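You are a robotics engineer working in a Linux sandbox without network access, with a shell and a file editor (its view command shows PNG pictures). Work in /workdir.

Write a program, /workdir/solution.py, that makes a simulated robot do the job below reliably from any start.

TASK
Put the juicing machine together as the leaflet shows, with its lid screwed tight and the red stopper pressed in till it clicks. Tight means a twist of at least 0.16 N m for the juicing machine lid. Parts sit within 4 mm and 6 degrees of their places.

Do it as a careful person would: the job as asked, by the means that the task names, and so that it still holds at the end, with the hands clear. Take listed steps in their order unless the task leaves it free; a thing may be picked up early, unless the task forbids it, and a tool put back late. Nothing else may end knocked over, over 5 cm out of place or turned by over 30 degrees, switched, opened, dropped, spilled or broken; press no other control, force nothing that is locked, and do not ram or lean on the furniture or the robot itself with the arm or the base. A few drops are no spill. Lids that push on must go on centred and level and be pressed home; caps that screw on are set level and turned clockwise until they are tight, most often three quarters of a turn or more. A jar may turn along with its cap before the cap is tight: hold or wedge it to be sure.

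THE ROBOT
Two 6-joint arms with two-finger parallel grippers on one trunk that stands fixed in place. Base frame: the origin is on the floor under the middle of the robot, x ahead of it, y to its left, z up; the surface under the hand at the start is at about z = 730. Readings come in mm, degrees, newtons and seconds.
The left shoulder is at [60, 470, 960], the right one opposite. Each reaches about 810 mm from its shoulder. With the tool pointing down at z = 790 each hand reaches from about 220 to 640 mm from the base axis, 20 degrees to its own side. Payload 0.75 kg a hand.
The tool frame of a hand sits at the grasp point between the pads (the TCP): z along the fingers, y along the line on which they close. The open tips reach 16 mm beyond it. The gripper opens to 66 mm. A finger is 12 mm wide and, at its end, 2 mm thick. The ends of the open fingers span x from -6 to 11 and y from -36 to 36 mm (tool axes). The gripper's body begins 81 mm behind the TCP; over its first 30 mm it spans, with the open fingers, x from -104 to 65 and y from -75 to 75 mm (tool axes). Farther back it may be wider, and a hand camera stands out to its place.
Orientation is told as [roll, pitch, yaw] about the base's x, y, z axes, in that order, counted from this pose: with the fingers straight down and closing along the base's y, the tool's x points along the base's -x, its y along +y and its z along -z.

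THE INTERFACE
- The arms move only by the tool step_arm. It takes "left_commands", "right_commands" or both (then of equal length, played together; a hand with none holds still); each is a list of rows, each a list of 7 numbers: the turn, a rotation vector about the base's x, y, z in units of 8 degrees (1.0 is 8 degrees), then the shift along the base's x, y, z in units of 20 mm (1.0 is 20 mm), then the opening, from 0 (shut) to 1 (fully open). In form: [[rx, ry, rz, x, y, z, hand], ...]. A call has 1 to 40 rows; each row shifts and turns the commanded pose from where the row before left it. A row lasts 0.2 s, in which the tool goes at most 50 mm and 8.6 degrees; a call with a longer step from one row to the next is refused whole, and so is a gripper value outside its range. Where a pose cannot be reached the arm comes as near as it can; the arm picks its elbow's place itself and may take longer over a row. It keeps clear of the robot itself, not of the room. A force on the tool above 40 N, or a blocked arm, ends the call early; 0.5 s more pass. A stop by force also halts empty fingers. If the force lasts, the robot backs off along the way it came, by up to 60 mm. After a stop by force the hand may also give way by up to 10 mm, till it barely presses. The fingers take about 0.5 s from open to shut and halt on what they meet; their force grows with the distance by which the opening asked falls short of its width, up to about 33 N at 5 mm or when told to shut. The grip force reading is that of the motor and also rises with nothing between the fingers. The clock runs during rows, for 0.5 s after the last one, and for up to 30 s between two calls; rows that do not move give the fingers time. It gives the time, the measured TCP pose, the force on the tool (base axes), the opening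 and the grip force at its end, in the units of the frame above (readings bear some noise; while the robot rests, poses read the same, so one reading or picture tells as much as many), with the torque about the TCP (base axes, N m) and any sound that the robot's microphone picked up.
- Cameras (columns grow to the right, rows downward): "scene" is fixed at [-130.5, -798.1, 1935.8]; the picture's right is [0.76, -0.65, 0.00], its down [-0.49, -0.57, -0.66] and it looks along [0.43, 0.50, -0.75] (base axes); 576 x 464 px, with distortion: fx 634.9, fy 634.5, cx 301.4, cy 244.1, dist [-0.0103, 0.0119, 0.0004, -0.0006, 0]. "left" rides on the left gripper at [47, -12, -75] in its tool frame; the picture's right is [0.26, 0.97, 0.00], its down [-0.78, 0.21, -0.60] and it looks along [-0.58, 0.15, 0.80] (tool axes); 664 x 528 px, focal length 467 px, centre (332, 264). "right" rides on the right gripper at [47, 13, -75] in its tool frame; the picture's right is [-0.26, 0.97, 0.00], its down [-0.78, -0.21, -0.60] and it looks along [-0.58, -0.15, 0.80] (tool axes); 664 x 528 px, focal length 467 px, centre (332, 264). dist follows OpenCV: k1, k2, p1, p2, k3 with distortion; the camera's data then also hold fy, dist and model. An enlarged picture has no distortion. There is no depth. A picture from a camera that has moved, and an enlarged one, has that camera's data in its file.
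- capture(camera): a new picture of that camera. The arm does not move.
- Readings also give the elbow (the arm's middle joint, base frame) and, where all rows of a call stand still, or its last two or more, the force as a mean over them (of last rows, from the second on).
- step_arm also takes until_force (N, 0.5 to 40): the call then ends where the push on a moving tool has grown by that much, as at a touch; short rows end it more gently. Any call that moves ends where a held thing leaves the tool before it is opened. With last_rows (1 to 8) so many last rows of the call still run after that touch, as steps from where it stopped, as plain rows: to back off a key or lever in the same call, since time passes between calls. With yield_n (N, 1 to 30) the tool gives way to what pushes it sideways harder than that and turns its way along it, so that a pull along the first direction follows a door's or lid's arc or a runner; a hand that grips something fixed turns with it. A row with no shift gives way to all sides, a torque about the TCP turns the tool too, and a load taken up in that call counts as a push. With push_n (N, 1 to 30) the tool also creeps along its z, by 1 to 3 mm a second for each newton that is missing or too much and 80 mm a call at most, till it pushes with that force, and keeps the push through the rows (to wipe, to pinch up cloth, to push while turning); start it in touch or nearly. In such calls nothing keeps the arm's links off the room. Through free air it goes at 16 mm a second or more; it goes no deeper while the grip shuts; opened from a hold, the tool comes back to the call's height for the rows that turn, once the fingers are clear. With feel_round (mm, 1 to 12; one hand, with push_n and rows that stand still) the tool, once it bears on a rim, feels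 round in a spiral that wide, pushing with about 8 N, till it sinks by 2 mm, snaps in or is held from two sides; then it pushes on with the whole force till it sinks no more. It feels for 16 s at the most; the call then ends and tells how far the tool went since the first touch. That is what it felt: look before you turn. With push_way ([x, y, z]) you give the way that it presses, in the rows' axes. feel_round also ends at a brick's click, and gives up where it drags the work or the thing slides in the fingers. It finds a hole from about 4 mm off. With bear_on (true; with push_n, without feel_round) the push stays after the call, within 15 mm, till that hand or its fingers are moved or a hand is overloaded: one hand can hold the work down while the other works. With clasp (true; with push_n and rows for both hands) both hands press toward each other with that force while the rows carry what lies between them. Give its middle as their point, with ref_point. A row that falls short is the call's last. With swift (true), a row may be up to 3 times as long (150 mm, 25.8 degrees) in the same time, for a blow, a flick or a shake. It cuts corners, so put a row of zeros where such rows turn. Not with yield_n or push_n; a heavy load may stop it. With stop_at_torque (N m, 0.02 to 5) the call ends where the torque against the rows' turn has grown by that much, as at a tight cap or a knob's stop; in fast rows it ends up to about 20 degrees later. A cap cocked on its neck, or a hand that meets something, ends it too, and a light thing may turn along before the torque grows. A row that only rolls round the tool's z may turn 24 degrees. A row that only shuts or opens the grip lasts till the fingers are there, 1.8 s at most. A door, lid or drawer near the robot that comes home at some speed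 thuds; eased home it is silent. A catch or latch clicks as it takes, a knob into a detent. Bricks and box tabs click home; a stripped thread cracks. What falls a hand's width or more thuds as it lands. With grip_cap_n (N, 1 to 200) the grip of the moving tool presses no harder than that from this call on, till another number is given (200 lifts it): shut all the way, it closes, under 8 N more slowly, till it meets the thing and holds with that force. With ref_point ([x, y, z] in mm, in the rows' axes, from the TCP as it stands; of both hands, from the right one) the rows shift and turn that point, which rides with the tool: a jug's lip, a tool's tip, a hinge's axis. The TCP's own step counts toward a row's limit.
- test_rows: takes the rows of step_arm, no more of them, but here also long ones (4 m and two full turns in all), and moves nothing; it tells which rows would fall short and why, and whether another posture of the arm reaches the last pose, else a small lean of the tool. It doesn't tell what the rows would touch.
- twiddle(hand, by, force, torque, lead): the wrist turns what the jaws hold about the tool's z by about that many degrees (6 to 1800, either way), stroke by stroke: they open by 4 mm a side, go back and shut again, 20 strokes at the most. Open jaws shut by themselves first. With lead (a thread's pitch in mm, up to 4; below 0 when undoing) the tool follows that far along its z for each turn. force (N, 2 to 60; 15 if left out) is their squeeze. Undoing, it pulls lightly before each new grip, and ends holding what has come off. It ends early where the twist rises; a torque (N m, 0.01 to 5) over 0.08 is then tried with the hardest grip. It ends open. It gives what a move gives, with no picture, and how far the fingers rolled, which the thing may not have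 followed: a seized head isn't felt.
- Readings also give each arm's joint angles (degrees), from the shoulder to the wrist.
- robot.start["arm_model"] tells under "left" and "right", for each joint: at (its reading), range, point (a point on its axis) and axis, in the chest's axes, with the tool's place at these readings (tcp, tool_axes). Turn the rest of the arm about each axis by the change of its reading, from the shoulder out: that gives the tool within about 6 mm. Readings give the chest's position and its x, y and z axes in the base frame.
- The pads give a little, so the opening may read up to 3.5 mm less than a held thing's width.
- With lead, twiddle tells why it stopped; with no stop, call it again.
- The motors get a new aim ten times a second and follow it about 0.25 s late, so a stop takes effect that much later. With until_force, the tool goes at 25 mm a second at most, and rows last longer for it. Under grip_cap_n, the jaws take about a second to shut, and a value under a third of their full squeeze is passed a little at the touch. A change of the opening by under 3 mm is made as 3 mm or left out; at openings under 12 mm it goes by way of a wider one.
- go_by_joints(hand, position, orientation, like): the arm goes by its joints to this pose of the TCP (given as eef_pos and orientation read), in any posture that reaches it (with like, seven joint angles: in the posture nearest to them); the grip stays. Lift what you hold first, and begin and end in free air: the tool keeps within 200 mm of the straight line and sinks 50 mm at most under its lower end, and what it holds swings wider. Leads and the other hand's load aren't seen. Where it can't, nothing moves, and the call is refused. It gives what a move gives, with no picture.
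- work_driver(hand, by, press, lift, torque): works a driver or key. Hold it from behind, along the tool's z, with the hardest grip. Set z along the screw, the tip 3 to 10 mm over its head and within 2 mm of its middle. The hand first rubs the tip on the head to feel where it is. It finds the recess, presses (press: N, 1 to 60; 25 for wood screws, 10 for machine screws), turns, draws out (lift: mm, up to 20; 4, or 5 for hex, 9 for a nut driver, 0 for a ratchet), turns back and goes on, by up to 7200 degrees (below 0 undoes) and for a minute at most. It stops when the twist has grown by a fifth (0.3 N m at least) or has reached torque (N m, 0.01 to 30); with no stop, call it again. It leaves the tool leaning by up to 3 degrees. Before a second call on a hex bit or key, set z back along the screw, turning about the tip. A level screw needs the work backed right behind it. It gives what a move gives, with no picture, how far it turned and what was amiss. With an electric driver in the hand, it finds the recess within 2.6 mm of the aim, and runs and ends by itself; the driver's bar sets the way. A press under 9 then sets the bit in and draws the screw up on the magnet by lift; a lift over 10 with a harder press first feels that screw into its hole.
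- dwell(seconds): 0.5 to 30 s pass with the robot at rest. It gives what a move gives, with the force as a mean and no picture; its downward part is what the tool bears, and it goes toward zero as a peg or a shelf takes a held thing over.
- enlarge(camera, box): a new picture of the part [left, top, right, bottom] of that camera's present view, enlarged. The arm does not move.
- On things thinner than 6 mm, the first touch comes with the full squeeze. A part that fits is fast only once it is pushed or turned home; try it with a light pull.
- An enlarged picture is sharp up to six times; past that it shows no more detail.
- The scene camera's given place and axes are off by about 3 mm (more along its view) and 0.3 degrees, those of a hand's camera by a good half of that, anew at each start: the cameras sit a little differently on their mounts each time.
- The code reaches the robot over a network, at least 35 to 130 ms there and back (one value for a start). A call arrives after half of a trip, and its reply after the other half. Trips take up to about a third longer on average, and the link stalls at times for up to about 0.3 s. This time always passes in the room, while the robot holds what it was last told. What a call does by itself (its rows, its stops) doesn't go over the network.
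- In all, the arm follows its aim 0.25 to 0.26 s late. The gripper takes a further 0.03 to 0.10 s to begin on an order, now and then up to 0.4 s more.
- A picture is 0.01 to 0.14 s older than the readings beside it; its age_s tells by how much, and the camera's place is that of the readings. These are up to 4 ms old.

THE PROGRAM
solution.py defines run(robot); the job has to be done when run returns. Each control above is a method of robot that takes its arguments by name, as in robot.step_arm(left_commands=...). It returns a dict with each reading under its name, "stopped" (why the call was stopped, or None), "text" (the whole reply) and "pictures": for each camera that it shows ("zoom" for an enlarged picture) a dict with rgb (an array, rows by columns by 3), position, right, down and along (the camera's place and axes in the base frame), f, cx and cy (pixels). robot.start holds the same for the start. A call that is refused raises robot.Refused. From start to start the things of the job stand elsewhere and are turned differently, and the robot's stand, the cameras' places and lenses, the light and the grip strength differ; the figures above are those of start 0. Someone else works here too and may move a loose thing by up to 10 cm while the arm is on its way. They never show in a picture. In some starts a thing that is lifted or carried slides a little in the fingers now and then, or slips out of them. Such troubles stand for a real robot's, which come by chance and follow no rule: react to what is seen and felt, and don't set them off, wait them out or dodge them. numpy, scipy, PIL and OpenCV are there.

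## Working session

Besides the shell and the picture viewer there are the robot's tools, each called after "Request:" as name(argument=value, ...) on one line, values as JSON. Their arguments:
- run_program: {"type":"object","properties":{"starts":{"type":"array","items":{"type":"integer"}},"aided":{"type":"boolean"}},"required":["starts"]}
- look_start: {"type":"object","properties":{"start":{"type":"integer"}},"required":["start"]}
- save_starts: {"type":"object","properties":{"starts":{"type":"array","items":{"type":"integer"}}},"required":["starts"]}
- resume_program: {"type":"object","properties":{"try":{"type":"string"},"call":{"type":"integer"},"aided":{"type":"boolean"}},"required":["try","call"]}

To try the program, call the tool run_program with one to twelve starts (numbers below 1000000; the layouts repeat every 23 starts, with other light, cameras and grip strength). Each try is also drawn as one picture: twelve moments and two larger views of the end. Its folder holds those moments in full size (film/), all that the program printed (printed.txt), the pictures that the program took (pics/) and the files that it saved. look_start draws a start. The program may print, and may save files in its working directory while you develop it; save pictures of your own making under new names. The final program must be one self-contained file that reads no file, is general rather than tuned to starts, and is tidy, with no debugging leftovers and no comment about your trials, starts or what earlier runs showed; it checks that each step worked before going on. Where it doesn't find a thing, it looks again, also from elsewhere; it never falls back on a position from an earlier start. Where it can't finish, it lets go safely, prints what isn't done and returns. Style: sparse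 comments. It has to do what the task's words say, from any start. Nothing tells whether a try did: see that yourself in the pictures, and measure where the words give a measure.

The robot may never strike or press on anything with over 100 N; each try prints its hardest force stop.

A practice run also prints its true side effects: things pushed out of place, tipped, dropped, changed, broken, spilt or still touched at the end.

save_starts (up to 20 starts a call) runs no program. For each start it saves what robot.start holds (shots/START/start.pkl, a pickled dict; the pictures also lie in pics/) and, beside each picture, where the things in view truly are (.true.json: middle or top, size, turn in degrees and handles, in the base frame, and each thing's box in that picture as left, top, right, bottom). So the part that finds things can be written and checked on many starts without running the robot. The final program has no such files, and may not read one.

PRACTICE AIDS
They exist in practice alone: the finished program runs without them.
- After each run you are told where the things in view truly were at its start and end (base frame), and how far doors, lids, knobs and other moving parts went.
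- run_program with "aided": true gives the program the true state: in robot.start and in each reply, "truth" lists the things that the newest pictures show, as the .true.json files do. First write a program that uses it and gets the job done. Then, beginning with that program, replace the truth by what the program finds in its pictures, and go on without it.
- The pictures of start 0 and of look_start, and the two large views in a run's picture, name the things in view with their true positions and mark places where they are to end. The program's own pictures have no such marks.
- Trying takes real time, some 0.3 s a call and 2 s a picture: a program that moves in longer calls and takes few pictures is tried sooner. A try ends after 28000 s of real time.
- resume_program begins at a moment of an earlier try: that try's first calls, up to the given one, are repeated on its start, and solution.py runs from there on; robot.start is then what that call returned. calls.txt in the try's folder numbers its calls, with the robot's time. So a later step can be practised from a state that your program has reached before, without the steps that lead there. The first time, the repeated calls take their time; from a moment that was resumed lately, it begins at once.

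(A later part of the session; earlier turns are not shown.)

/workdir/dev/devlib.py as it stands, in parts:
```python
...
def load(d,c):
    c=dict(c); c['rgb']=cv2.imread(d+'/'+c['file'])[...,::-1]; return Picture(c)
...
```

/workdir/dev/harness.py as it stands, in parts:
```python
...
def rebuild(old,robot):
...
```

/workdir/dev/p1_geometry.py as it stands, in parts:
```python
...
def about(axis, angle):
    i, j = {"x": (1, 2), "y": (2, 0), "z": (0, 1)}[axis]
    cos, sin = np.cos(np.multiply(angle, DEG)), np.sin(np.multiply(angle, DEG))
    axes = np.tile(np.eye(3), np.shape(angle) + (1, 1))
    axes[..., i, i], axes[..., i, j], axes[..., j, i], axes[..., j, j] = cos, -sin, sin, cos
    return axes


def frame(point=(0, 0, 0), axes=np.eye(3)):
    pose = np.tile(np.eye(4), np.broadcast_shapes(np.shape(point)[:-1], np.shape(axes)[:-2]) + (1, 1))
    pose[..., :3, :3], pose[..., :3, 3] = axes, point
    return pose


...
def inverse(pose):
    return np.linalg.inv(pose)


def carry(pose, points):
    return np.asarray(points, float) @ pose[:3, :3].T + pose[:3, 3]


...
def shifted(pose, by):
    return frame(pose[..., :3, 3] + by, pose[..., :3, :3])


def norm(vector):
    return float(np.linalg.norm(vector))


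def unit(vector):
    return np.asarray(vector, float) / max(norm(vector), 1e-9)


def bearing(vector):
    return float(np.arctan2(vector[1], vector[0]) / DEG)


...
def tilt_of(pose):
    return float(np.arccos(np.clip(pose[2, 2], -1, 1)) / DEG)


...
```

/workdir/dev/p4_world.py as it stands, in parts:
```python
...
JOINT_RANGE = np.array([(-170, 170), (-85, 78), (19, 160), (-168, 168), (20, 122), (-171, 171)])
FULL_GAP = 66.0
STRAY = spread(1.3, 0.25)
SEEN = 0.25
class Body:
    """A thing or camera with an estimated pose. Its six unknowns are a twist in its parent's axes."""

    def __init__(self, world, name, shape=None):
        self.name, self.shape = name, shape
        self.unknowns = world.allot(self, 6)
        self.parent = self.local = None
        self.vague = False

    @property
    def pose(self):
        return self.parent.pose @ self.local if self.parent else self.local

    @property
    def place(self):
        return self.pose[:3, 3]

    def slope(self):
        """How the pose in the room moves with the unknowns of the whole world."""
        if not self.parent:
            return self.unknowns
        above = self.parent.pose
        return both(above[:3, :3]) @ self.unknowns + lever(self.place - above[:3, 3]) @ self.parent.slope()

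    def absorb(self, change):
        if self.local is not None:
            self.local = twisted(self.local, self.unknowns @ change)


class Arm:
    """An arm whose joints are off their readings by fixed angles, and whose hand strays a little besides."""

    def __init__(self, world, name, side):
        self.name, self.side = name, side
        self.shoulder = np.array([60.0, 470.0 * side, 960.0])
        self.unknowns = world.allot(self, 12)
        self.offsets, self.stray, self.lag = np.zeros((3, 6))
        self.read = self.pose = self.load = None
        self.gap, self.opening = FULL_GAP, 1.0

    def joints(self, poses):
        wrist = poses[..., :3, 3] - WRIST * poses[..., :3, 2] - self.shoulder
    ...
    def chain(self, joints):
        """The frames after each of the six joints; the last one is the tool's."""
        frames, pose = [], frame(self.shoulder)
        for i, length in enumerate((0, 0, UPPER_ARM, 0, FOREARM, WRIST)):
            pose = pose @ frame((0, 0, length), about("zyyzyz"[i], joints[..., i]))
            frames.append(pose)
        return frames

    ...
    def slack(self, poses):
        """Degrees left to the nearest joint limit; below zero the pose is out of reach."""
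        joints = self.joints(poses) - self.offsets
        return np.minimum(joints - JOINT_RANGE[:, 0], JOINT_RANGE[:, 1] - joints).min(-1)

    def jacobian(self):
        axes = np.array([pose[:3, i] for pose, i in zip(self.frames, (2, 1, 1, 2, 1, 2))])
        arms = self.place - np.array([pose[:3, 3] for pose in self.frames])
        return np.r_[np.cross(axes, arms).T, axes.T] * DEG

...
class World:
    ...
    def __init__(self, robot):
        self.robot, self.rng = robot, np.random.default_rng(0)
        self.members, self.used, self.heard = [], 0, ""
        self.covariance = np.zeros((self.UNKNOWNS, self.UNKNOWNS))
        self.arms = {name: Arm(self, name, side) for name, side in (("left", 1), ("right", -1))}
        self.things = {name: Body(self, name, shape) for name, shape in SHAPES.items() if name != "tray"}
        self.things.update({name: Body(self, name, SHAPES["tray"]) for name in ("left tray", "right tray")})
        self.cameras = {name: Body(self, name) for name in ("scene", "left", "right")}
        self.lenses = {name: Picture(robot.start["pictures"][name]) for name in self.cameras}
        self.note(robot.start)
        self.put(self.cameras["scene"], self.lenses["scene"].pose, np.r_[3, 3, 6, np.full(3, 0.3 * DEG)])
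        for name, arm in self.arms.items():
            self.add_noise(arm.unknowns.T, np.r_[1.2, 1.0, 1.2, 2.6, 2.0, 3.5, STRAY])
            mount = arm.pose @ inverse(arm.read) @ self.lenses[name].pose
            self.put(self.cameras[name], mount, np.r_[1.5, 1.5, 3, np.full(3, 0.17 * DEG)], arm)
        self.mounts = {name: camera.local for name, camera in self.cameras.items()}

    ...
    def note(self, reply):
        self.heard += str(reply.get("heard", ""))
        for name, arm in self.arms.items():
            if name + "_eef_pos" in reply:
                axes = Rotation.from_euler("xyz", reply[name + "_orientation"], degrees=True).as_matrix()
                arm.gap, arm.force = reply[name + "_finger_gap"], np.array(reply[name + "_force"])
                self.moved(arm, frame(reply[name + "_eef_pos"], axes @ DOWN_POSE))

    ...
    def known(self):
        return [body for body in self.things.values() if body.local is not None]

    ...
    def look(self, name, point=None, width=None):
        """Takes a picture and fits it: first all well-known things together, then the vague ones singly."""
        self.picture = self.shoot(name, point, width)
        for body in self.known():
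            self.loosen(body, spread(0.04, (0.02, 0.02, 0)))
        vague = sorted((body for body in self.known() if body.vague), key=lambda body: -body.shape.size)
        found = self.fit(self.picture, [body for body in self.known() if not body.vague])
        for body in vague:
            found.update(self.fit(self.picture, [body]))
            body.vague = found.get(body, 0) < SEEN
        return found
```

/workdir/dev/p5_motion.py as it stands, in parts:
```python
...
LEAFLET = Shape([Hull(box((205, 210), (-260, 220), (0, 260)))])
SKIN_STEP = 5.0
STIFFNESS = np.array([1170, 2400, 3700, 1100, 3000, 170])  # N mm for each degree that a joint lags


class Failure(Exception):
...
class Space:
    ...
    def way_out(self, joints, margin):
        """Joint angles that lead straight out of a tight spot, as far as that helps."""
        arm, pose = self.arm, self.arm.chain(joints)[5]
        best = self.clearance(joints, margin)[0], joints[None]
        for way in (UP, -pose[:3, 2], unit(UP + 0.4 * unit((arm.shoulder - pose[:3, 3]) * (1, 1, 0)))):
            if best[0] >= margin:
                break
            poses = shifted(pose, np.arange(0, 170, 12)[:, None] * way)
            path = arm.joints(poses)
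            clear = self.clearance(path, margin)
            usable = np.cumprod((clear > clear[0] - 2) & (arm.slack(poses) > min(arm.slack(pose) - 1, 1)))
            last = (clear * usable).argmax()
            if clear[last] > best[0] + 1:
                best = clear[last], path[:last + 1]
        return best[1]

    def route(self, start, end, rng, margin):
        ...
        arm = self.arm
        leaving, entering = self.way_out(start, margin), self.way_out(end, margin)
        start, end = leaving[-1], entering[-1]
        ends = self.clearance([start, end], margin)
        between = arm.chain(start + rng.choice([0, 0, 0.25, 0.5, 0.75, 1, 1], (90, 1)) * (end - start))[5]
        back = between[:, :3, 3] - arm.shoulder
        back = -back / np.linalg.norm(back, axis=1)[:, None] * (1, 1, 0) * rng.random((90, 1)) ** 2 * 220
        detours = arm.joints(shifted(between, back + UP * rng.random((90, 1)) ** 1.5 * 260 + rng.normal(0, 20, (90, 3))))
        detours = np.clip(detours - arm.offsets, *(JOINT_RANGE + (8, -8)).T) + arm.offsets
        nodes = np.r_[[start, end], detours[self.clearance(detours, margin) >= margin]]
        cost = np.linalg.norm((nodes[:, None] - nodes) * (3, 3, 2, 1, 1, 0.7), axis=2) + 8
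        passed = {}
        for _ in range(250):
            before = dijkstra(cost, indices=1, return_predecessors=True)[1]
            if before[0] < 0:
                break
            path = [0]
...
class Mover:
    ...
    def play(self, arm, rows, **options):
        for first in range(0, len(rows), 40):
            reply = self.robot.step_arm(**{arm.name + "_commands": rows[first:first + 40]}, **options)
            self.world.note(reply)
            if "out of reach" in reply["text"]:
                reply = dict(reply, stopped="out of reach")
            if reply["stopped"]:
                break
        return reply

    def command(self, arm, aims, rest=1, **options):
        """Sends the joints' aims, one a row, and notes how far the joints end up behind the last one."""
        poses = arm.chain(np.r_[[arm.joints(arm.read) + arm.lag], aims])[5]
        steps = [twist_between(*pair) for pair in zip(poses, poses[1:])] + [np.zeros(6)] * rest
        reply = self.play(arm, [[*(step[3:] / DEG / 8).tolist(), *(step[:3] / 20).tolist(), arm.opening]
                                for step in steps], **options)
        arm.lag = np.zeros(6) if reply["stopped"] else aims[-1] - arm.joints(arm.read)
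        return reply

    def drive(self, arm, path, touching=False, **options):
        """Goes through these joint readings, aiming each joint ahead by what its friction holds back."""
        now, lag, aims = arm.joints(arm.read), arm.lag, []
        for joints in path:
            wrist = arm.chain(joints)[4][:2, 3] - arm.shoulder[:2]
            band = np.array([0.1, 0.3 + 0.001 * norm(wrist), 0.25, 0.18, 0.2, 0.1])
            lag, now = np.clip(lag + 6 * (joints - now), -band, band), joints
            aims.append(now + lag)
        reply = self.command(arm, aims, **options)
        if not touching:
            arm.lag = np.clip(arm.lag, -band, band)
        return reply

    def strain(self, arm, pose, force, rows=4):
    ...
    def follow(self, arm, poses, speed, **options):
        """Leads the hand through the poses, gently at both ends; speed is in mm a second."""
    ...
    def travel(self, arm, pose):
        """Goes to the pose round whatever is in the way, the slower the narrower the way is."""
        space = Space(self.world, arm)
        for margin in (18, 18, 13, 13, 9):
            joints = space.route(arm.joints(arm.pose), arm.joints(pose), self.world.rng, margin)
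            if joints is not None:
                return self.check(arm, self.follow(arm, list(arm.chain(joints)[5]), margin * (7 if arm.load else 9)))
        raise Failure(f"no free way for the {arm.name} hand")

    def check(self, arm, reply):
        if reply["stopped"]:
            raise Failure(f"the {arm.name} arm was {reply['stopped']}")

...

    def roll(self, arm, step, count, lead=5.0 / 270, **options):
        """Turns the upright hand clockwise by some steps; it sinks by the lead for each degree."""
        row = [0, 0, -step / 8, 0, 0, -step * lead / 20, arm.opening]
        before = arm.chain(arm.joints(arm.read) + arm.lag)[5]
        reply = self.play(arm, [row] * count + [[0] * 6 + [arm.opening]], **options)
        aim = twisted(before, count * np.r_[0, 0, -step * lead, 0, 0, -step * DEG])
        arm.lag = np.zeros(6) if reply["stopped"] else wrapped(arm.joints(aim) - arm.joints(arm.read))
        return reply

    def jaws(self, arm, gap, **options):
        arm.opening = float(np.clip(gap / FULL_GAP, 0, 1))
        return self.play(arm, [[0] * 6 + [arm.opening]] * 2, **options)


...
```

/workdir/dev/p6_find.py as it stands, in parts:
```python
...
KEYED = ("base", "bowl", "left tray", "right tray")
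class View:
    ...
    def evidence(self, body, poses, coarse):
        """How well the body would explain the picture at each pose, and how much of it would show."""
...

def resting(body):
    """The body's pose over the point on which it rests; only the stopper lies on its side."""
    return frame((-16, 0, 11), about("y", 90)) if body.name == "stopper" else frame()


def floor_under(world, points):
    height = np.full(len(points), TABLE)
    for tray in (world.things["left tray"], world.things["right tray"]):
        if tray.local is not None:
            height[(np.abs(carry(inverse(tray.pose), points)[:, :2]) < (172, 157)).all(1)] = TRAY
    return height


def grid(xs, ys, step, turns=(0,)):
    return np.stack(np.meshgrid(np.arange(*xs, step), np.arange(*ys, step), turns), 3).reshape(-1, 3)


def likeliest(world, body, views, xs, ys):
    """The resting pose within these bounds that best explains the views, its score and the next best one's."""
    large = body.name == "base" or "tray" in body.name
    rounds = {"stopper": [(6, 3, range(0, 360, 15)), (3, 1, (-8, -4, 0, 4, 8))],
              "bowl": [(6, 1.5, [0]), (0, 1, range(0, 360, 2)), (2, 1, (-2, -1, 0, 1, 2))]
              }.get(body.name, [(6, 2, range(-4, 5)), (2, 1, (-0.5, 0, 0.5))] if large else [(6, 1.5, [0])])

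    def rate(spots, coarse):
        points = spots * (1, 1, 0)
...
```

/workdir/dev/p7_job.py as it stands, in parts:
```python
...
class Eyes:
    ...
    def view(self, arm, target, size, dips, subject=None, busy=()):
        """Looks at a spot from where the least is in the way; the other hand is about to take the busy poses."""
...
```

```bash
cd /workdir; cp -r dev /tmp/dev_041; grep -h "heard" runs/041_start{2,3,8}/log.txt | cut -c1-70; python3 - <<'E'
def sub(f,a,b):
    f='dev/'+f; s=open(f).read(); assert s.count(a)==1,(f,s.count(a),a); open(f,'w').write(s.replace(a,b))
W,M,F,J='p4_world.py','p5_motion.py','p6_find.py','p7_job.py'
# ---- world
sub(W,'FULL_GAP = 66.0\n','SAG = np.array([0, -0.6, 0.15, 0, -1.0, 0])\nFULL_GAP = 66.0\n')
sub(W,'        self.vague = False\n\n    @property\n    def pose','        self.vague = self.fallen = False\n\n    @property\n    def pose')
sub(W,'''    def slope(self):
        """How the pose in''','''    @property
    def middle(self):
        return carry(self.pose, self.shape.middle)

    @property
    def lying(self):
        return tilt_of(self.pose) > 45

    def slope(self):
        """How the pose in''')
sub(W,'''and whose hand strays a little besides."""''','''and whose hand strays a little besides.

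    Each joint's aim is its reading plus the lag, which friction or a push takes up, plus the sag.
    """''')
sub(W,'        self.read = self.pose = self.load = None\n','        self.sag, self.read, self.pose, self.load = SAG, None, None, None\n')
sub(W,'self.members, self.used, self.heard = [], 0, ""','self.members, self.used, self.heard, self.seen = [], 0, "", set()')
sub(W,'''            body.vague = found.get(body, 0) < SEEN
''','''            body.vague = found.get(body, 0) < SEEN
        self.seen.update(body for body in found if found[body] >= SEEN)
''')
# ---- motion
sub(M,'SKIN_STEP = 5.0\n','SKIN_STEP = 5.0\nEASY_RANGE = JOINT_RANGE + [(10, -10), (10, -10), (17, -10), (10, -10), (10, -10), (10, -10)]\nOUT_OF_REACH = "out of reach"\n')
sub(M,'*(JOINT_RANGE + (8, -8)).T)','*EASY_RANGE.T)')
sub(M,'''        for way in (UP, -pose[:3, 2], unit(UP + 0.4 * unit((arm.shoulder - pose[:3, 3]) * (1, 1, 0)))):''','''        inward = unit((arm.shoulder - pose[:3, 3]) * (1, 1, 0))
        for way in (UP, -pose[:3, 2], unit(UP + 0.4 * inward), inward):''')
sub(M,'min(arm.slack(pose) - 1, 1)))','min(arm.slack(pose) - 1, 7)))')
sub(M,'''        for first in range(0, len(rows), 40):''','''        self.world.seen.clear()
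        for first in range(0, len(rows), 40):''')
sub(M,'''            if "out of reach" in reply["text"]:
                reply = dict(reply, stopped="out of reach")''','''            if OUT_OF_REACH in reply["text"]:
                reply = dict(reply, stopped=OUT_OF_REACH)''')
sub(M,'+ arm.lag], aims])[5]','+ arm.lag], aims] + arm.sag)[5]')
sub(M,'''        now, lag, aims = arm.joints(arm.read), arm.lag, []
        for joints in path:
            wrist = arm.chain(joints)[4][:2, 3] - arm.shoulder[:2]
            band = np.array([0.1, 0.3 + 0.001 * norm(wrist), 0.25, 0.18, 0.2, 0.1])
            lag, now = np.clip(lag + 6 * (joints - now), -band, band), joints
            aims.append(now + lag)
        reply = self.command(arm, aims, **options)
        if not touching:
            arm.lag = np.clip(arm.lag, -band, band)
        return reply
''','''        start, lag, aims = arm.joints(arm.read), arm.lag, []
        steps = np.diff(np.r_[[start], path], axis=0)
        for joints, step in zip(path, steps):
            wrist = arm.chain(joints)[4][:2, 3] - arm.shoulder[:2]
            band = np.array([0.1, 0.33 + 0.001 * norm(wrist), 0.3, 0.18, 0.2, 0.1])
            lag = np.clip(lag + 6 * step, -band, band)
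            aims.append(joints + lag)
        reply = self.command(arm, aims, **options)
        if not touching and not reply["stopped"]:
            # A joint that went one way all along lags by its whole friction band; the rest is sag.
            moved = arm.joints(arm.read) - start
            one_way = (np.abs(moved) > 0.15) & (np.abs(steps).sum(0) < np.abs(steps.sum(0)) + 0.2)
            lag = np.where(one_way, np.sign(moved) * band, np.clip(arm.lag, -band, band))
            arm.sag, arm.lag = arm.sag + arm.lag - lag, lag
        return reply
''')
sub(M,'''            if joints is not None:
                return self.check(arm, self.follow(arm, list(arm.chain(joints)[5]), margin * (7 if arm.load else 9)))
''','''            if joints is not None:
                arm.sag = (arm.sag + SAG) / 2
                reply = self.follow(arm, list(arm.chain(joints)[5]), margin * (7 if arm.load else 9))
                if reply["stopped"] != OUT_OF_REACH:
                    return self.check(arm, reply)
''')
s=open('dev/'+M).read(); i=s.index('    def roll('); j=s.index('    def jaws(')
open('dev/'+M,'w').write(s[:i]+'''    def roll(self, arm, step, count, lead=0.0, **options):
        """Turns the upright hand clockwise by some steps of its last joint; it sinks by the lead for each degree."""
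        rate = np.linalg.solve(arm.jacobian(), [0, 0, -lead, 0, 0, 0]) + (0, 0, 0, 0, 0, 1)
        aims = arm.joints(arm.read) + arm.lag + np.arange(1, count + 1)[:, None] * step * rate
        return self.command(arm, aims, **options)

'''+s[j:])
# ---- find
s=open('dev/'+F).read(); i=s.index('def resting('); j=s.index('def floor_under(')
s=s[:i]+'''def postures(body):
    """The tilts at which the body can rest, the usual one first."""
    return (90, 180) if body.name == "stopper" else (0,) if body.name in KEYED else (0, 85)


def resting(body, tilt=None):
    """The body's pose over the point on which it rests."""
    tilt = postures(body)[0] if tilt is None else tilt
    pose = frame(axes=about("y", tilt)) @ frame(-UP * body.shape.middle)
    return shifted(pose, -UP * carry(pose, body.shape.corners)[:, 2].min())


'''+s[j:]
i=s.index('def likeliest(')
s=s[:i]+'''def likeliest(world, body, views, xs, ys, tilt=None):
    """The resting pose within these bounds that best explains the views, with its score."""
    large, posture = body.name == "base" or "tray" in body.name, resting(body, tilt)
    lying = 45 < tilt_of(posture) < 135
    if large:
        heading = 0 if body.local is None else bearing(body.pose[:3, 0])
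        spots = grid(xs, ys, 6.0, heading + np.arange(-6, 7, 3))
        rounds = [(6, 2, range(-4, 5)), (2, 1, (-0.5, 0, 0.5))]
    elif lying:
        spots = grid(xs, ys, 6.0, range(0, 360, 45))
        rounds = [(12, 3, range(0, 360, 15)), (3, 1, (-8, -4, 0, 4, 8))]
    else:
        spots = grid(xs, ys, 5.0)
        rounds = [(6, 1.5, [0])] + [(0, 1, range(0, 360, 2)), (2, 1, (-2, -1, 0, 1, 2))] * (body.name in KEYED)

    def rate(spots, coarse):
        points = spots * (1, 1, 0)
        points[:, 2] = TABLE if large else floor_under(world, points)
        poses, scores = frame(points, about("z", spots[:, 2])) @ posture, np.zeros(len(spots))
        for group in [spots[:, 2] == angle for angle in np.unique(spots[:, 2])] if lying else [slice(None)]:
            score, shown = np.sum([view.evidence(body, poses[group], coarse) for view in views], axis=0)
            scores[group] = score / (shown + 0.6)
        return scores, poses

    for other in world.known():
        if other is not body and "tray" not in other.name and not other.parent and not large:
            centre = other.middle if other.lying else other.place
            taken = np.linalg.norm(spots[:, :2] - centre[:2], axis=1) < min(other.shape.radius, 60)
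            if other.name == "base":
                taken |= (np.abs(carry(inverse(other.pose), spots * (1, 1, 0))[:, :2] + (90, 0)) < (60, 115)).all(1)
            spots = spots[~taken]
    rough, results = rate(spots, True)[0], []
    for _ in range(3):
        spot = spots[rough.argmax()]
        rough[np.linalg.norm((spots - spot)[:, :2], axis=1) < 20] = -1
        for reach, step, turns in rounds:
            near = spot + grid((-reach, reach + 0.1), (-reach, reach + 0.1), step, turns)
            scores, poses = rate(near, False)
            spot = near[scores.argmax()]
        results.append((poses[scores.argmax()], scores.max()))
    return max(results, key=lambda result: result[1])
'''
open('dev/'+F,'w').write(s)
E
cat > /tmp/t.py <<'E'
import sys; sys.path.insert(0,'/workdir/dev')
from harness import *
def get(run,ck,call,cam):
    n,old=pickle.load(open('/workdir/runs/%s/ck_%s.pkl'%(run,ck),'rb')); job=rebuild(old,None); w=job.world
    c=pickle.load(open('/workdir/runs/%s/calls.pkl'%run,'rb')); k=sum(x[0] in('capture','enlarge') for x in c[:call])
    for x in c[n:call]: w.note(x[2])
    return job,w,c,k
job,w,c,k=get('041_start7','pusher',970,'right'); print(k, sorted(os.listdir('/workdir/runs/041_start7/pics'))[-3:]); print(open('/workdir/runs/041_start7/calls.txt').read().split('\n')[968:971])
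E
python3 /tmp/t.py
```

```text
1101 #968    !! step_arm None ['heard: snap']
 982 #863    !! step_arm None ['heard: snap']
 910 #801    !! step_arm None ['heard: snap']
377 ['995_zoom.png', '999_left.json', '999_left.png']
['969 1073.8 s capture', '970 1074.2 s capture', '971 1076.0 s step_arm']
```

```bash
cd /workdir; ls; ls dev; wc -l dev/p*.py; cat solution.py
```

```text
dev
mont.py
pics
runs
shots
solution.py
start0
L.sh
S.sh
__pycache__
c1.py
c2.py
c3.py
c4.py
c5.py
c6.py
c7.py
c8.py
c9.py
d1.py
d2.py
d3.py
d4.py
d5.py
devlib.py
dry.py
dryall.sh
f0.py
f1.py
f2.py
f3.py
f4.py
g1.py
g2.py
g3.py
harness.py
l1.py
old_p7.txt
p1_geometry.py
p2_shapes.py
p3_vision.py
p4_world.py
p5_motion.py
p6_find.py
p7_job.py
resid.sh
s1.py
sol_full.py
t1.py
t2.py
t3.py
t4.py
x0.py
  243 dev/p1_geometry.py
   97 dev/p2_shapes.py
  172 dev/p3_vision.py
  268 dev/p4_world.py
  250 dev/p5_motion.py
  129 dev/p6_find.py
  625 dev/p7_job.py
 1784 total
import sys; sys.path.insert(0,'/workdir/dev')
from harness import *
def run(robot):
    full(robot)
```

```bash
cd /workdir; cat dev/p1_geometry.py dev/p2_shapes.py
```

```text
"""Assembles the juicing machine in the order of its leaflet.

Every part is a known shape whose edges are fitted to the pictures. One Kalman filter holds the
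poses of all parts together with the errors of the two arms and of the cameras, so that each
picture, from whichever camera, tells where the hands and the parts really are.
Lengths are in mm; angles are in degrees, except in twists, which turn by radians.
"""
import cv2
import numpy as np
from scipy.sparse.csgraph import dijkstra
from scipy.spatial import ConvexHull, cKDTree
from scipy.spatial.transform import Rotation

TABLE, TRAY = 730.0, 735.0
UP = np.array([0.0, 0.0, 1.0])
DOWN_POSE = np.diag([-1.0, 1.0, -1.0])
DEG = np.pi / 180


# ---------------------------------------------------------------- geometry

def turn(vector):
    return Rotation.from_rotvec(vector).as_matrix()


def about(axis, angle):
    i, j = {"x": (1, 2), "y": (2, 0), "z": (0, 1)}[axis]
    cos, sin = np.cos(np.multiply(angle, DEG)), np.sin(np.multiply(angle, DEG))
    axes = np.tile(np.eye(3), np.shape(angle) + (1, 1))
    axes[..., i, i], axes[..., i, j], axes[..., j, i], axes[..., j, j] = cos, -sin, sin, cos
    return axes


def frame(point=(0, 0, 0), axes=np.eye(3)):
    pose = np.tile(np.eye(4), np.broadcast_shapes(np.shape(point)[:-1], np.shape(axes)[:-2]) + (1, 1))
    pose[..., :3, :3], pose[..., :3, 3] = axes, point
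    return pose


def spun(angle):
    return frame(axes=about("z", angle))


def inverse(pose):
    return np.linalg.inv(pose)


def carry(pose, points):
    return np.asarray(points, float) @ pose[:3, :3].T + pose[:3, 3]


def twisted(pose, twist):
    """The pose shifted by twist[:3] and turned about its own origin by twist[3:]."""
    return frame(pose[:3, 3] + twist[:3], turn(twist[3:]) @ pose[:3, :3])


def twist_between(start, end):
    spin = Rotation.from_matrix(end[:3, :3] @ start[:3, :3].T).as_rotvec()
    return np.r_[end[:3, 3] - start[:3, 3], spin]


def shifted(pose, by):
    return frame(pose[..., :3, 3] + by, pose[..., :3, :3])


def norm(vector):
    return float(np.linalg.norm(vector))


def unit(vector):
    return np.asarray(vector, float) / max(norm(vector), 1e-9)


def bearing(vector):
    return float(np.arctan2(vector[1], vector[0]) / DEG)


def wrapped(angle):
    return (angle + 180) % 360 - 180


def tilt_of(pose):
    return float(np.arccos(np.clip(pose[2, 2], -1, 1)) / DEG)


def polar(radius, angle, z=0.0):
    return np.array([radius * np.cos(angle * DEG), radius * np.sin(angle * DEG), z])


def lever(offset):
    """Carries a twist over to a point that lies at this offset from its centre."""
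    x, y, z = offset
    matrix = np.eye(6)
    matrix[:3, 3:] = [[0, z, -y], [-z, 0, x], [y, -x, 0]]
    return matrix


def both(axes):
    return np.kron(np.eye(2), axes)


def spread(mm, degrees):
    return np.r_[np.ones(3) * mm, np.ones(3) * np.multiply(degrees, DEG)]


class Lathe:
    """A surface of revolution about an upright axis, given by its (radius, height) profile."""

    def __init__(self, profile, at=(0, 0), opaque=True):
        self.profile = np.array(profile, float)
        self.at = np.r_[at[:2], 0.0]
        self.opaque = opaque

    def hides(self, eye, rays, ends):
        eye = eye - self.at
        (r0, z0), (r1, z1) = self.profile[:-1].T, self.profile[1:].T
        z1 = np.where(abs(z1 - z0) < 0.02, z0 + 0.02, z1)
        slope = (r1 - r0) / (z1 - z0)
        start, rate = r0 + slope * (eye[2] - z0), slope * rays[:, 2:]
        a = (rays[:, :2] ** 2).sum(1)[:, None] - rate ** 2
        b = (rays[:, :2] @ eye[:2])[:, None] - start * rate
        square = b * b - a * (eye[:2] @ eye[:2] - start ** 2)
        root, a = np.sqrt(np.maximum(square, 0)), np.where(abs(a) < 1e-9, 1e-9, a)
        hit = np.zeros(len(rays), bool)
        for t in ((-b - root) / a, (-b + root) / a):
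            z = eye[2] + t * rays[:, 2:]
            hit |= ((square > 0) & (t > 0) & (t < ends[:, None]) & ((z - z0) * (z - z1) <= 0)).any(1)
        return hit

    def skin(self, step):
        points = []
        for start, end in zip(self.profile[:-1], self.profile[1:]):
            for radius, z in np.linspace(start, end, int(norm(end - start) / step) + 2):
                angle = np.linspace(0, 2 * np.pi, int(2 * np.pi * radius / step) + 1, endpoint=False)
                points.append(np.stack([radius * np.cos(angle), radius * np.sin(angle), z + 0 * angle], 1))
        return np.concatenate(points) + self.at

    def corners(self):
        return np.array([polar(r, a, z) + self.at for r, z in self.profile for a in range(0, 360, 30)])


class Hull:
    """A convex solid."""

    def __init__(self, points, margin=0.0):
        self.points = np.array(points, float)
        self.planes = np.unique(ConvexHull(self.points).equations.round(5), axis=0)
        self.margin = margin
        self.opaque = True

    def hides(self, eye, rays, ends):
        height = self.planes[:, :3] @ eye + self.planes[:, 3] - self.margin
        rate = rays @ self.planes[:, :3].T
        t = -height / np.where(abs(rate) < 1e-9, 1e-9, rate)
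        enter = np.where(rate <= -1e-9, t, -np.inf).max(1)
        leave = np.where(rate > -1e-9, t, np.inf).min(1)
        return (enter < np.minimum(leave, ends)) & (enter > 0)

    def skin(self, step):
        points = []
        for corners in self.points[ConvexHull(self.points).simplices]:
            n = int(np.linalg.norm(corners - np.roll(corners, 1, 0), axis=1).max() / step) + 1
            points.append(np.array([(i, j, n - i - j) for i in range(n + 1) for j in range(n + 1 - i)]) / n @ corners)
        return np.concatenate(points)

    def corners(self):
        return self.points


def box(xs, ys, zs, angle=0.0):
    return np.array([[x, y, z] for x in xs for y in ys for z in zs], float) @ about("z", angle).T


def box_edges(xs, ys, zs, angle=0.0):
    points = box(xs, ys, zs, angle)
    pairs = [(0, 4), (1, 5), (2, 6), (3, 7), (4, 5), (6, 7), (4, 6), (5, 7)]
    return [points[list(pair)] for pair in pairs]


class Shape:
    """Solids, and the edges that show in pictures: rings, straight lines and outlines of cones.

    A ring is (radius, height[, x, y[, from angle, to angle]]), a cone (r0, z0, r1, z1[, x, y]).
    The contrast is below one for clear and glossy things, whose edges show only in part.
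    """

    def __init__(self, solids, rings=(), cones=(), lines=(), contrast=1.0):
        self.solids, self.contrast = solids, contrast
        self.rings = [tuple(ring) + (0, 0, 0, 360)[len(ring) - 2:] for ring in rings]
        self.cones = [tuple(cone) + (0, 0)[len(cone) - 4:] for cone in cones]
        self.lines = [np.array(line[i:i + 2], float) for line in lines for i in range(len(line) - 1)]
        self.corners = np.concatenate([solid.corners() for solid in solids])
        self.middle = (self.corners.min(0) + self.corners.max(0)) / 2
        self.size = np.linalg.norm(self.corners - self.middle, axis=1).max()
        self.height = self.corners[:, 2].max()
        self.radius = np.hypot(*self.corners[:, :2].T).max()
        self.skins = {}

    def edges(self, eye, step):
        """Points about one step apart on all edges seen from the eye, with tangents and edge numbers."""
        pieces = []
        for radius, z, x, y, first, last in self.rings:
            count = max(int((last - first) * DEG * radius / step), int((last - first) / 24), 2)
            angle = (first + (np.arange(count) + 0.5) / count * (last - first)) * DEG
            cos, sin = np.cos(angle), np.sin(angle)
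            pieces.append((np.stack([x + radius * cos, y + radius * sin, z + 0 * cos], 1),
                           np.stack([-sin, cos, 0 * cos], 1)))
        lines = list(self.lines)
        for r0, z0, r1, z1, x, y in self.cones:
            away = eye[:2] - (x, y)
            ratio = (r0 + (r1 - r0) / (z1 - z0) * (eye[2] - z0)) / max(norm(away), 1e-6)
            for side in (-1, 1):
                angle = bearing(away) + side * np.arccos(np.clip(ratio, -1, 1)) / DEG
                ends = np.array([polar(r0, angle, z0), polar(r1, angle, z1)]) + (x, y, 0)
                lines.append(ends if abs(ratio) < 0.97 else ends[[0, 0]])
        for start, end in lines:
            count = int(norm(end - start) / step)
            along = (np.arange(count)[:, None] + 0.5) / max(count, 1)
            pieces.append((start + along * (end - start), np.tile(unit(end - start), (count, 1))))
        numbers = np.concatenate([np.full(len(piece[0]), i) for i, piece in enumerate(pieces)])
        return np.concatenate([p[0] for p in pieces]), np.concatenate([p[1] for p in pieces]), numbers

    def hides(self, pose, eye, points, slack=2.5):
        """Which of the points this shape hides from the eye."""
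        back = inverse(pose)
        eye = carry(back, eye)
        rays = carry(back, points) - eye
        length = np.linalg.norm(rays, axis=1)
        along = np.clip(rays @ (self.middle - eye) / length ** 2, 0, 1)
        near = np.linalg.norm(eye + along[:, None] * rays - self.middle, axis=1) < self.size + 5
        hidden = np.zeros(len(points), bool)
        if near.any():
            for solid in self.solids:
                if solid.opaque:
                    hidden[near] |= solid.hides(eye, rays[near], 1 - slack / length[near])
        return hidden

    def skin(self, step):
        """Points about one step apart all over the surface."""
        if step not in self.skins:
            points = np.concatenate([solid.skin(step) for solid in self.solids])
            self.skins[step] = points[np.unique(np.round(points / (0.8 * step)), axis=0, return_index=True)[1]]
        return self.skins[step]
# ---------------------------------------------------------------- the parts

DECK = 140.0
JUICE_SIDE, PULP_SIDE = 215.0, 145.0
SPOUT_RADIUS, SPOUT_TOP = 109.5, 24.0
RING_RADIUS, PLATE_TOP = 125.3, 11.0


def tray_shape():
    solids, lines = [Hull(box((-174, 174), (-159, 159), (0, 4.5)))], []
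    for angle, half, side in ((0, 175, 140), (90, 160, 155), (180, 175, 140), (270, 160, 155)):
        solids.append(Hull(box((half - 2.7, half - 0.3), (-side - 10, side + 10), (0, 8.7), angle)))
        lines += [box([half - inset], (-side, side), [z], angle) for inset, z in ((0, 9), (3, 9), (0, 0.5))]
    return Shape(solids, lines=lines)


def base_shape():
    half = [(-153, 105), (-148, 117), (-136, 121.6), (-55, 121.6), (58.3, 62.8), (71, 47), (76.5, 22)]
    outline = half + [(x, -y) for x, y in half[::-1]]
    seats = [tuple(polar(RING_RADIUS, side)[:2]) for side in (JUICE_SIDE, PULP_SIDE)]
    solids = [Hull([(x, y, z) for x, y in outline for z in (0, 10)]),
              Lathe([(66, 10), (69.4, 22), (69.4, DECK), (9.6, DECK), (9.6, 156), (7.3, 157), (7.3, 183), (0, 186)]),
              Lathe([(69.4, DECK), (69.4, 156), (65, 156), (65, DECK)])]
    solids += [Lathe([(42.5, 10), (42.5, 15), (39, 15), (39, 10)], at) for at in seats]
    rings = [(69.6, 128.6), (7.7, 183.2), (10, 155.7)]
    rings += [(r, 156.1, 0, 0, *span) for r in (65.0, 69.5) for span in ((-132, 132), (158, 202))]
    rings += [(r, z, *at) for at in seats for r, z in ((42.4, 14.7), (39.4, 14.3))]
    lines = [[(x, y, z) for x, y in outline + outline[:1]] for z in (3.7, 9.8)]
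    return Shape(solids, rings, [(71, 40, 70.8, 120), (7.6, 158, 7.6, 182), (10, 143, 10, 155)], lines)


def bowl_shape():
    pulp, juice = ((62, 115), (-10.5, 10.5), (1.2, 21.5), PULP_SIDE), ((62, 99), (-10.5, 10.5), (1.2, 16.5), JUICE_SIDE)
    x, y, _ = polar(SPOUT_RADIUS, JUICE_SIDE)
    solids = [Lathe([(15.5, 0), (62.5, 0), (64.5, 85), (61.5, 85), (59, 5), (15.5, 5), (15.5, 0)], opaque=False),
              Hull(box(*pulp)), Hull(box(*juice)),
              Lathe([(7, 0), (11.5, 0), (11.5, SPOUT_TOP), (7, SPOUT_TOP), (7, 0)], (x, y))]
    rings = [(64.7, 84.7), (61.5, 85), (62.3, 0.8), (58.5, 5.3), (15.5, 2.7),
             (11.6, 24.2, x, y), (7.2, 24.1, x, y), (11.2, -0.5, x, y)]
    cones = [(62.5, 0, 64.5, 85), (11.5, 0, 11.5, 23, x, y)]
    return Shape(solids, rings, cones, box_edges(*pulp) + box_edges(*juice), contrast=0.6)


def cage_shape():
    hoops = [Lathe([(53, 52.5), (57.7, 52.5), (57.7, 62), (53, 61), (53, 52.5)]),
             Lathe([(47, 0), (55.7, 1), (55.7, 8), (47, 8), (47, 0)])]
    bars = Lathe([(54, 8), (56, 53)], opaque=False)
    rings = [(57.8, 62), (53, 60.8), (53.2, 52.5), (57.5, 52.3), (55.8, 8), (47, 8), (55.5, 1.6), (47.2, 0.3)]
    return Shape(hoops + [bars], rings)


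CUP_PROFILE = [(0, 0), (36.5, 0), (43, 95), (40, 95), (33.7, 4), (0, 4)]
SHAPES = {
    "base": base_shape(),
    "beaker": Shape([Lathe(CUP_PROFILE, opaque=False)],
                    [(43, 95), (40, 95), (41.8, 72), (40.5, 51.8), (39, 29.8), (36.4, 0), (33.9, 4.5)],
                    [(36.5, 0, 43, 95)], contrast=0.5),
    "cup": Shape([Lathe(CUP_PROFILE)], [(42.9, 95), (40, 95), (36.5, 0.5)], [(36.3, 0, 42.8, 95)]),
    "sieve": Shape([Lathe([(0, 0), (25, 0), (38, 17), (38.5, 26.5), (46, 26.5), (46, 31), (35.5, 31), (34, 18),
                           (23.5, 2.5), (0, 2.5)])],
                   [(46, 31), (35.5, 31.1), (45.8, 26.6), (34, 18), (38, 17), (25, 0)], [(25, 0, 37, 16)]),
    "bowl": bowl_shape(),
    "seal": Shape([Lathe([(10.5, 1.5), (15, 0), (15, 5), (18.6, 5), (19, 19), (10.5, 19), (10.5, 1.5)])],
                  [(19, 19), (10.5, 19.1), (18.6, 5), (10.7, 1.7)], [(18.8, 5, 19, 19)]),
    "cage": cage_shape(),
    "strainer": Shape([Lathe([(30, 0), (39, 1), (39, 8), (50.5, 67.5), (59, 67.5), (59.3, 74), (48.8, 74),
                              (47.5, 65.5), (37, 8), (30, 8), (30, 0)])],
                      [(59.3, 74), (48.8, 74), (58.8, 67.5), (47.5, 65.5), (38.7, 7.5), (39.2, 1.4)],
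                      [(39.4, 8, 50.4, 67)]),
    "auger": Shape([Lathe([(0, 0), (26.4, 0), (33, 30), (34, 49.6), (20, 57.4), (10.8, 57.4), (10.7, 78), (0, 80)])],
                   [(10.7, 78), (10.9, 57.4), (34, 49.7), (27, 0.3)], [(10.9, 58, 10.9, 78)], contrast=0.75),
    "lid": Shape([Lathe([(66, 0), (70.3, 0), (70.3, 15), (60, 14.8), (66, 0)]),
                  Lathe([(60, 14.8), (27, 15.5), (27, 81), (24, 81), (24, 12)], opaque=False)],
                 [(70.2, 15), (60, 14.8), (69.8, -0.5), (26.8, 79.8), (24, 80), (27, 15.5)], [(27, 15, 27, 80)],
                 contrast=0.85),
    "hopper": Shape([Lathe([(27.8, 1), (31.3, 0), (31, 17), (54.6, 43), (53, 44), (28, 18), (23, 17.5), (23, 14),
                            (28, 14), (27.8, 1)])],
                    [(54.6, 43.3), (22.8, 17.5), (31.4, 0.2), (27.8, 1)], [(31.3, 0, 31, 16), (30.6, 17, 54.5, 43)]),
    "pusher": Shape([Lathe([(0, 0), (21.3, 1), (21.3, 52), (27.6, 52), (28, 55.8), (14, 56.8), (16.8, 84.3),
                            (13, 89.7), (0, 90)])],
                    [(27.8, 56.2), (27.5, 51.5), (16.8, 84.3), (13, 89.7), (14, 56.8), (21.8, 1.8)],
                    [(21.3, 2, 21.3, 52), (14, 57, 16.9, 84)], contrast=0.85),
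    "stopper": Shape([Lathe([(0, 0), (6.6, 0), (6.6, 14), (10.8, 14), (10.8, 29.5), (9, 31.4), (0, 31.4)])],
                     [(6.6, 0.4), (10.9, 14.1), (10.2, 31.5)], [(6.7, 1, 6.7, 14), (10.9, 14, 10.9, 30)]),
    "tray": tray_shape(),
}


def finger_shape(side):
    sections = [(16, -6, 7, 0, 2.5), (-40, -23, 24, 5, 24), (-50, -27, 28, 6, 26), (-71, -20, 20, 7, 26)]
    return Shape([Hull([(x, side * y, z) for z, x0, x1, y0, y1 in sections for x in (x0, x1) for y in (y0, y1)], 2.0)])


FINGERS = {side: finger_shape(side) for side in (-1, 1)}
PALM = Shape([Hull(box((-22, 30), (-75, 75), (-100, -71)), 2.0), Hull(box((-42, 28), (-32, 32), (-215, -100)), 2.0),
              Hull(box((-118, -42), (-24, 24), (-152, -108)), 2.0)])
LINK = Shape([Hull(box((-28, 28), (-32, 32), (-20, 320)))])
```

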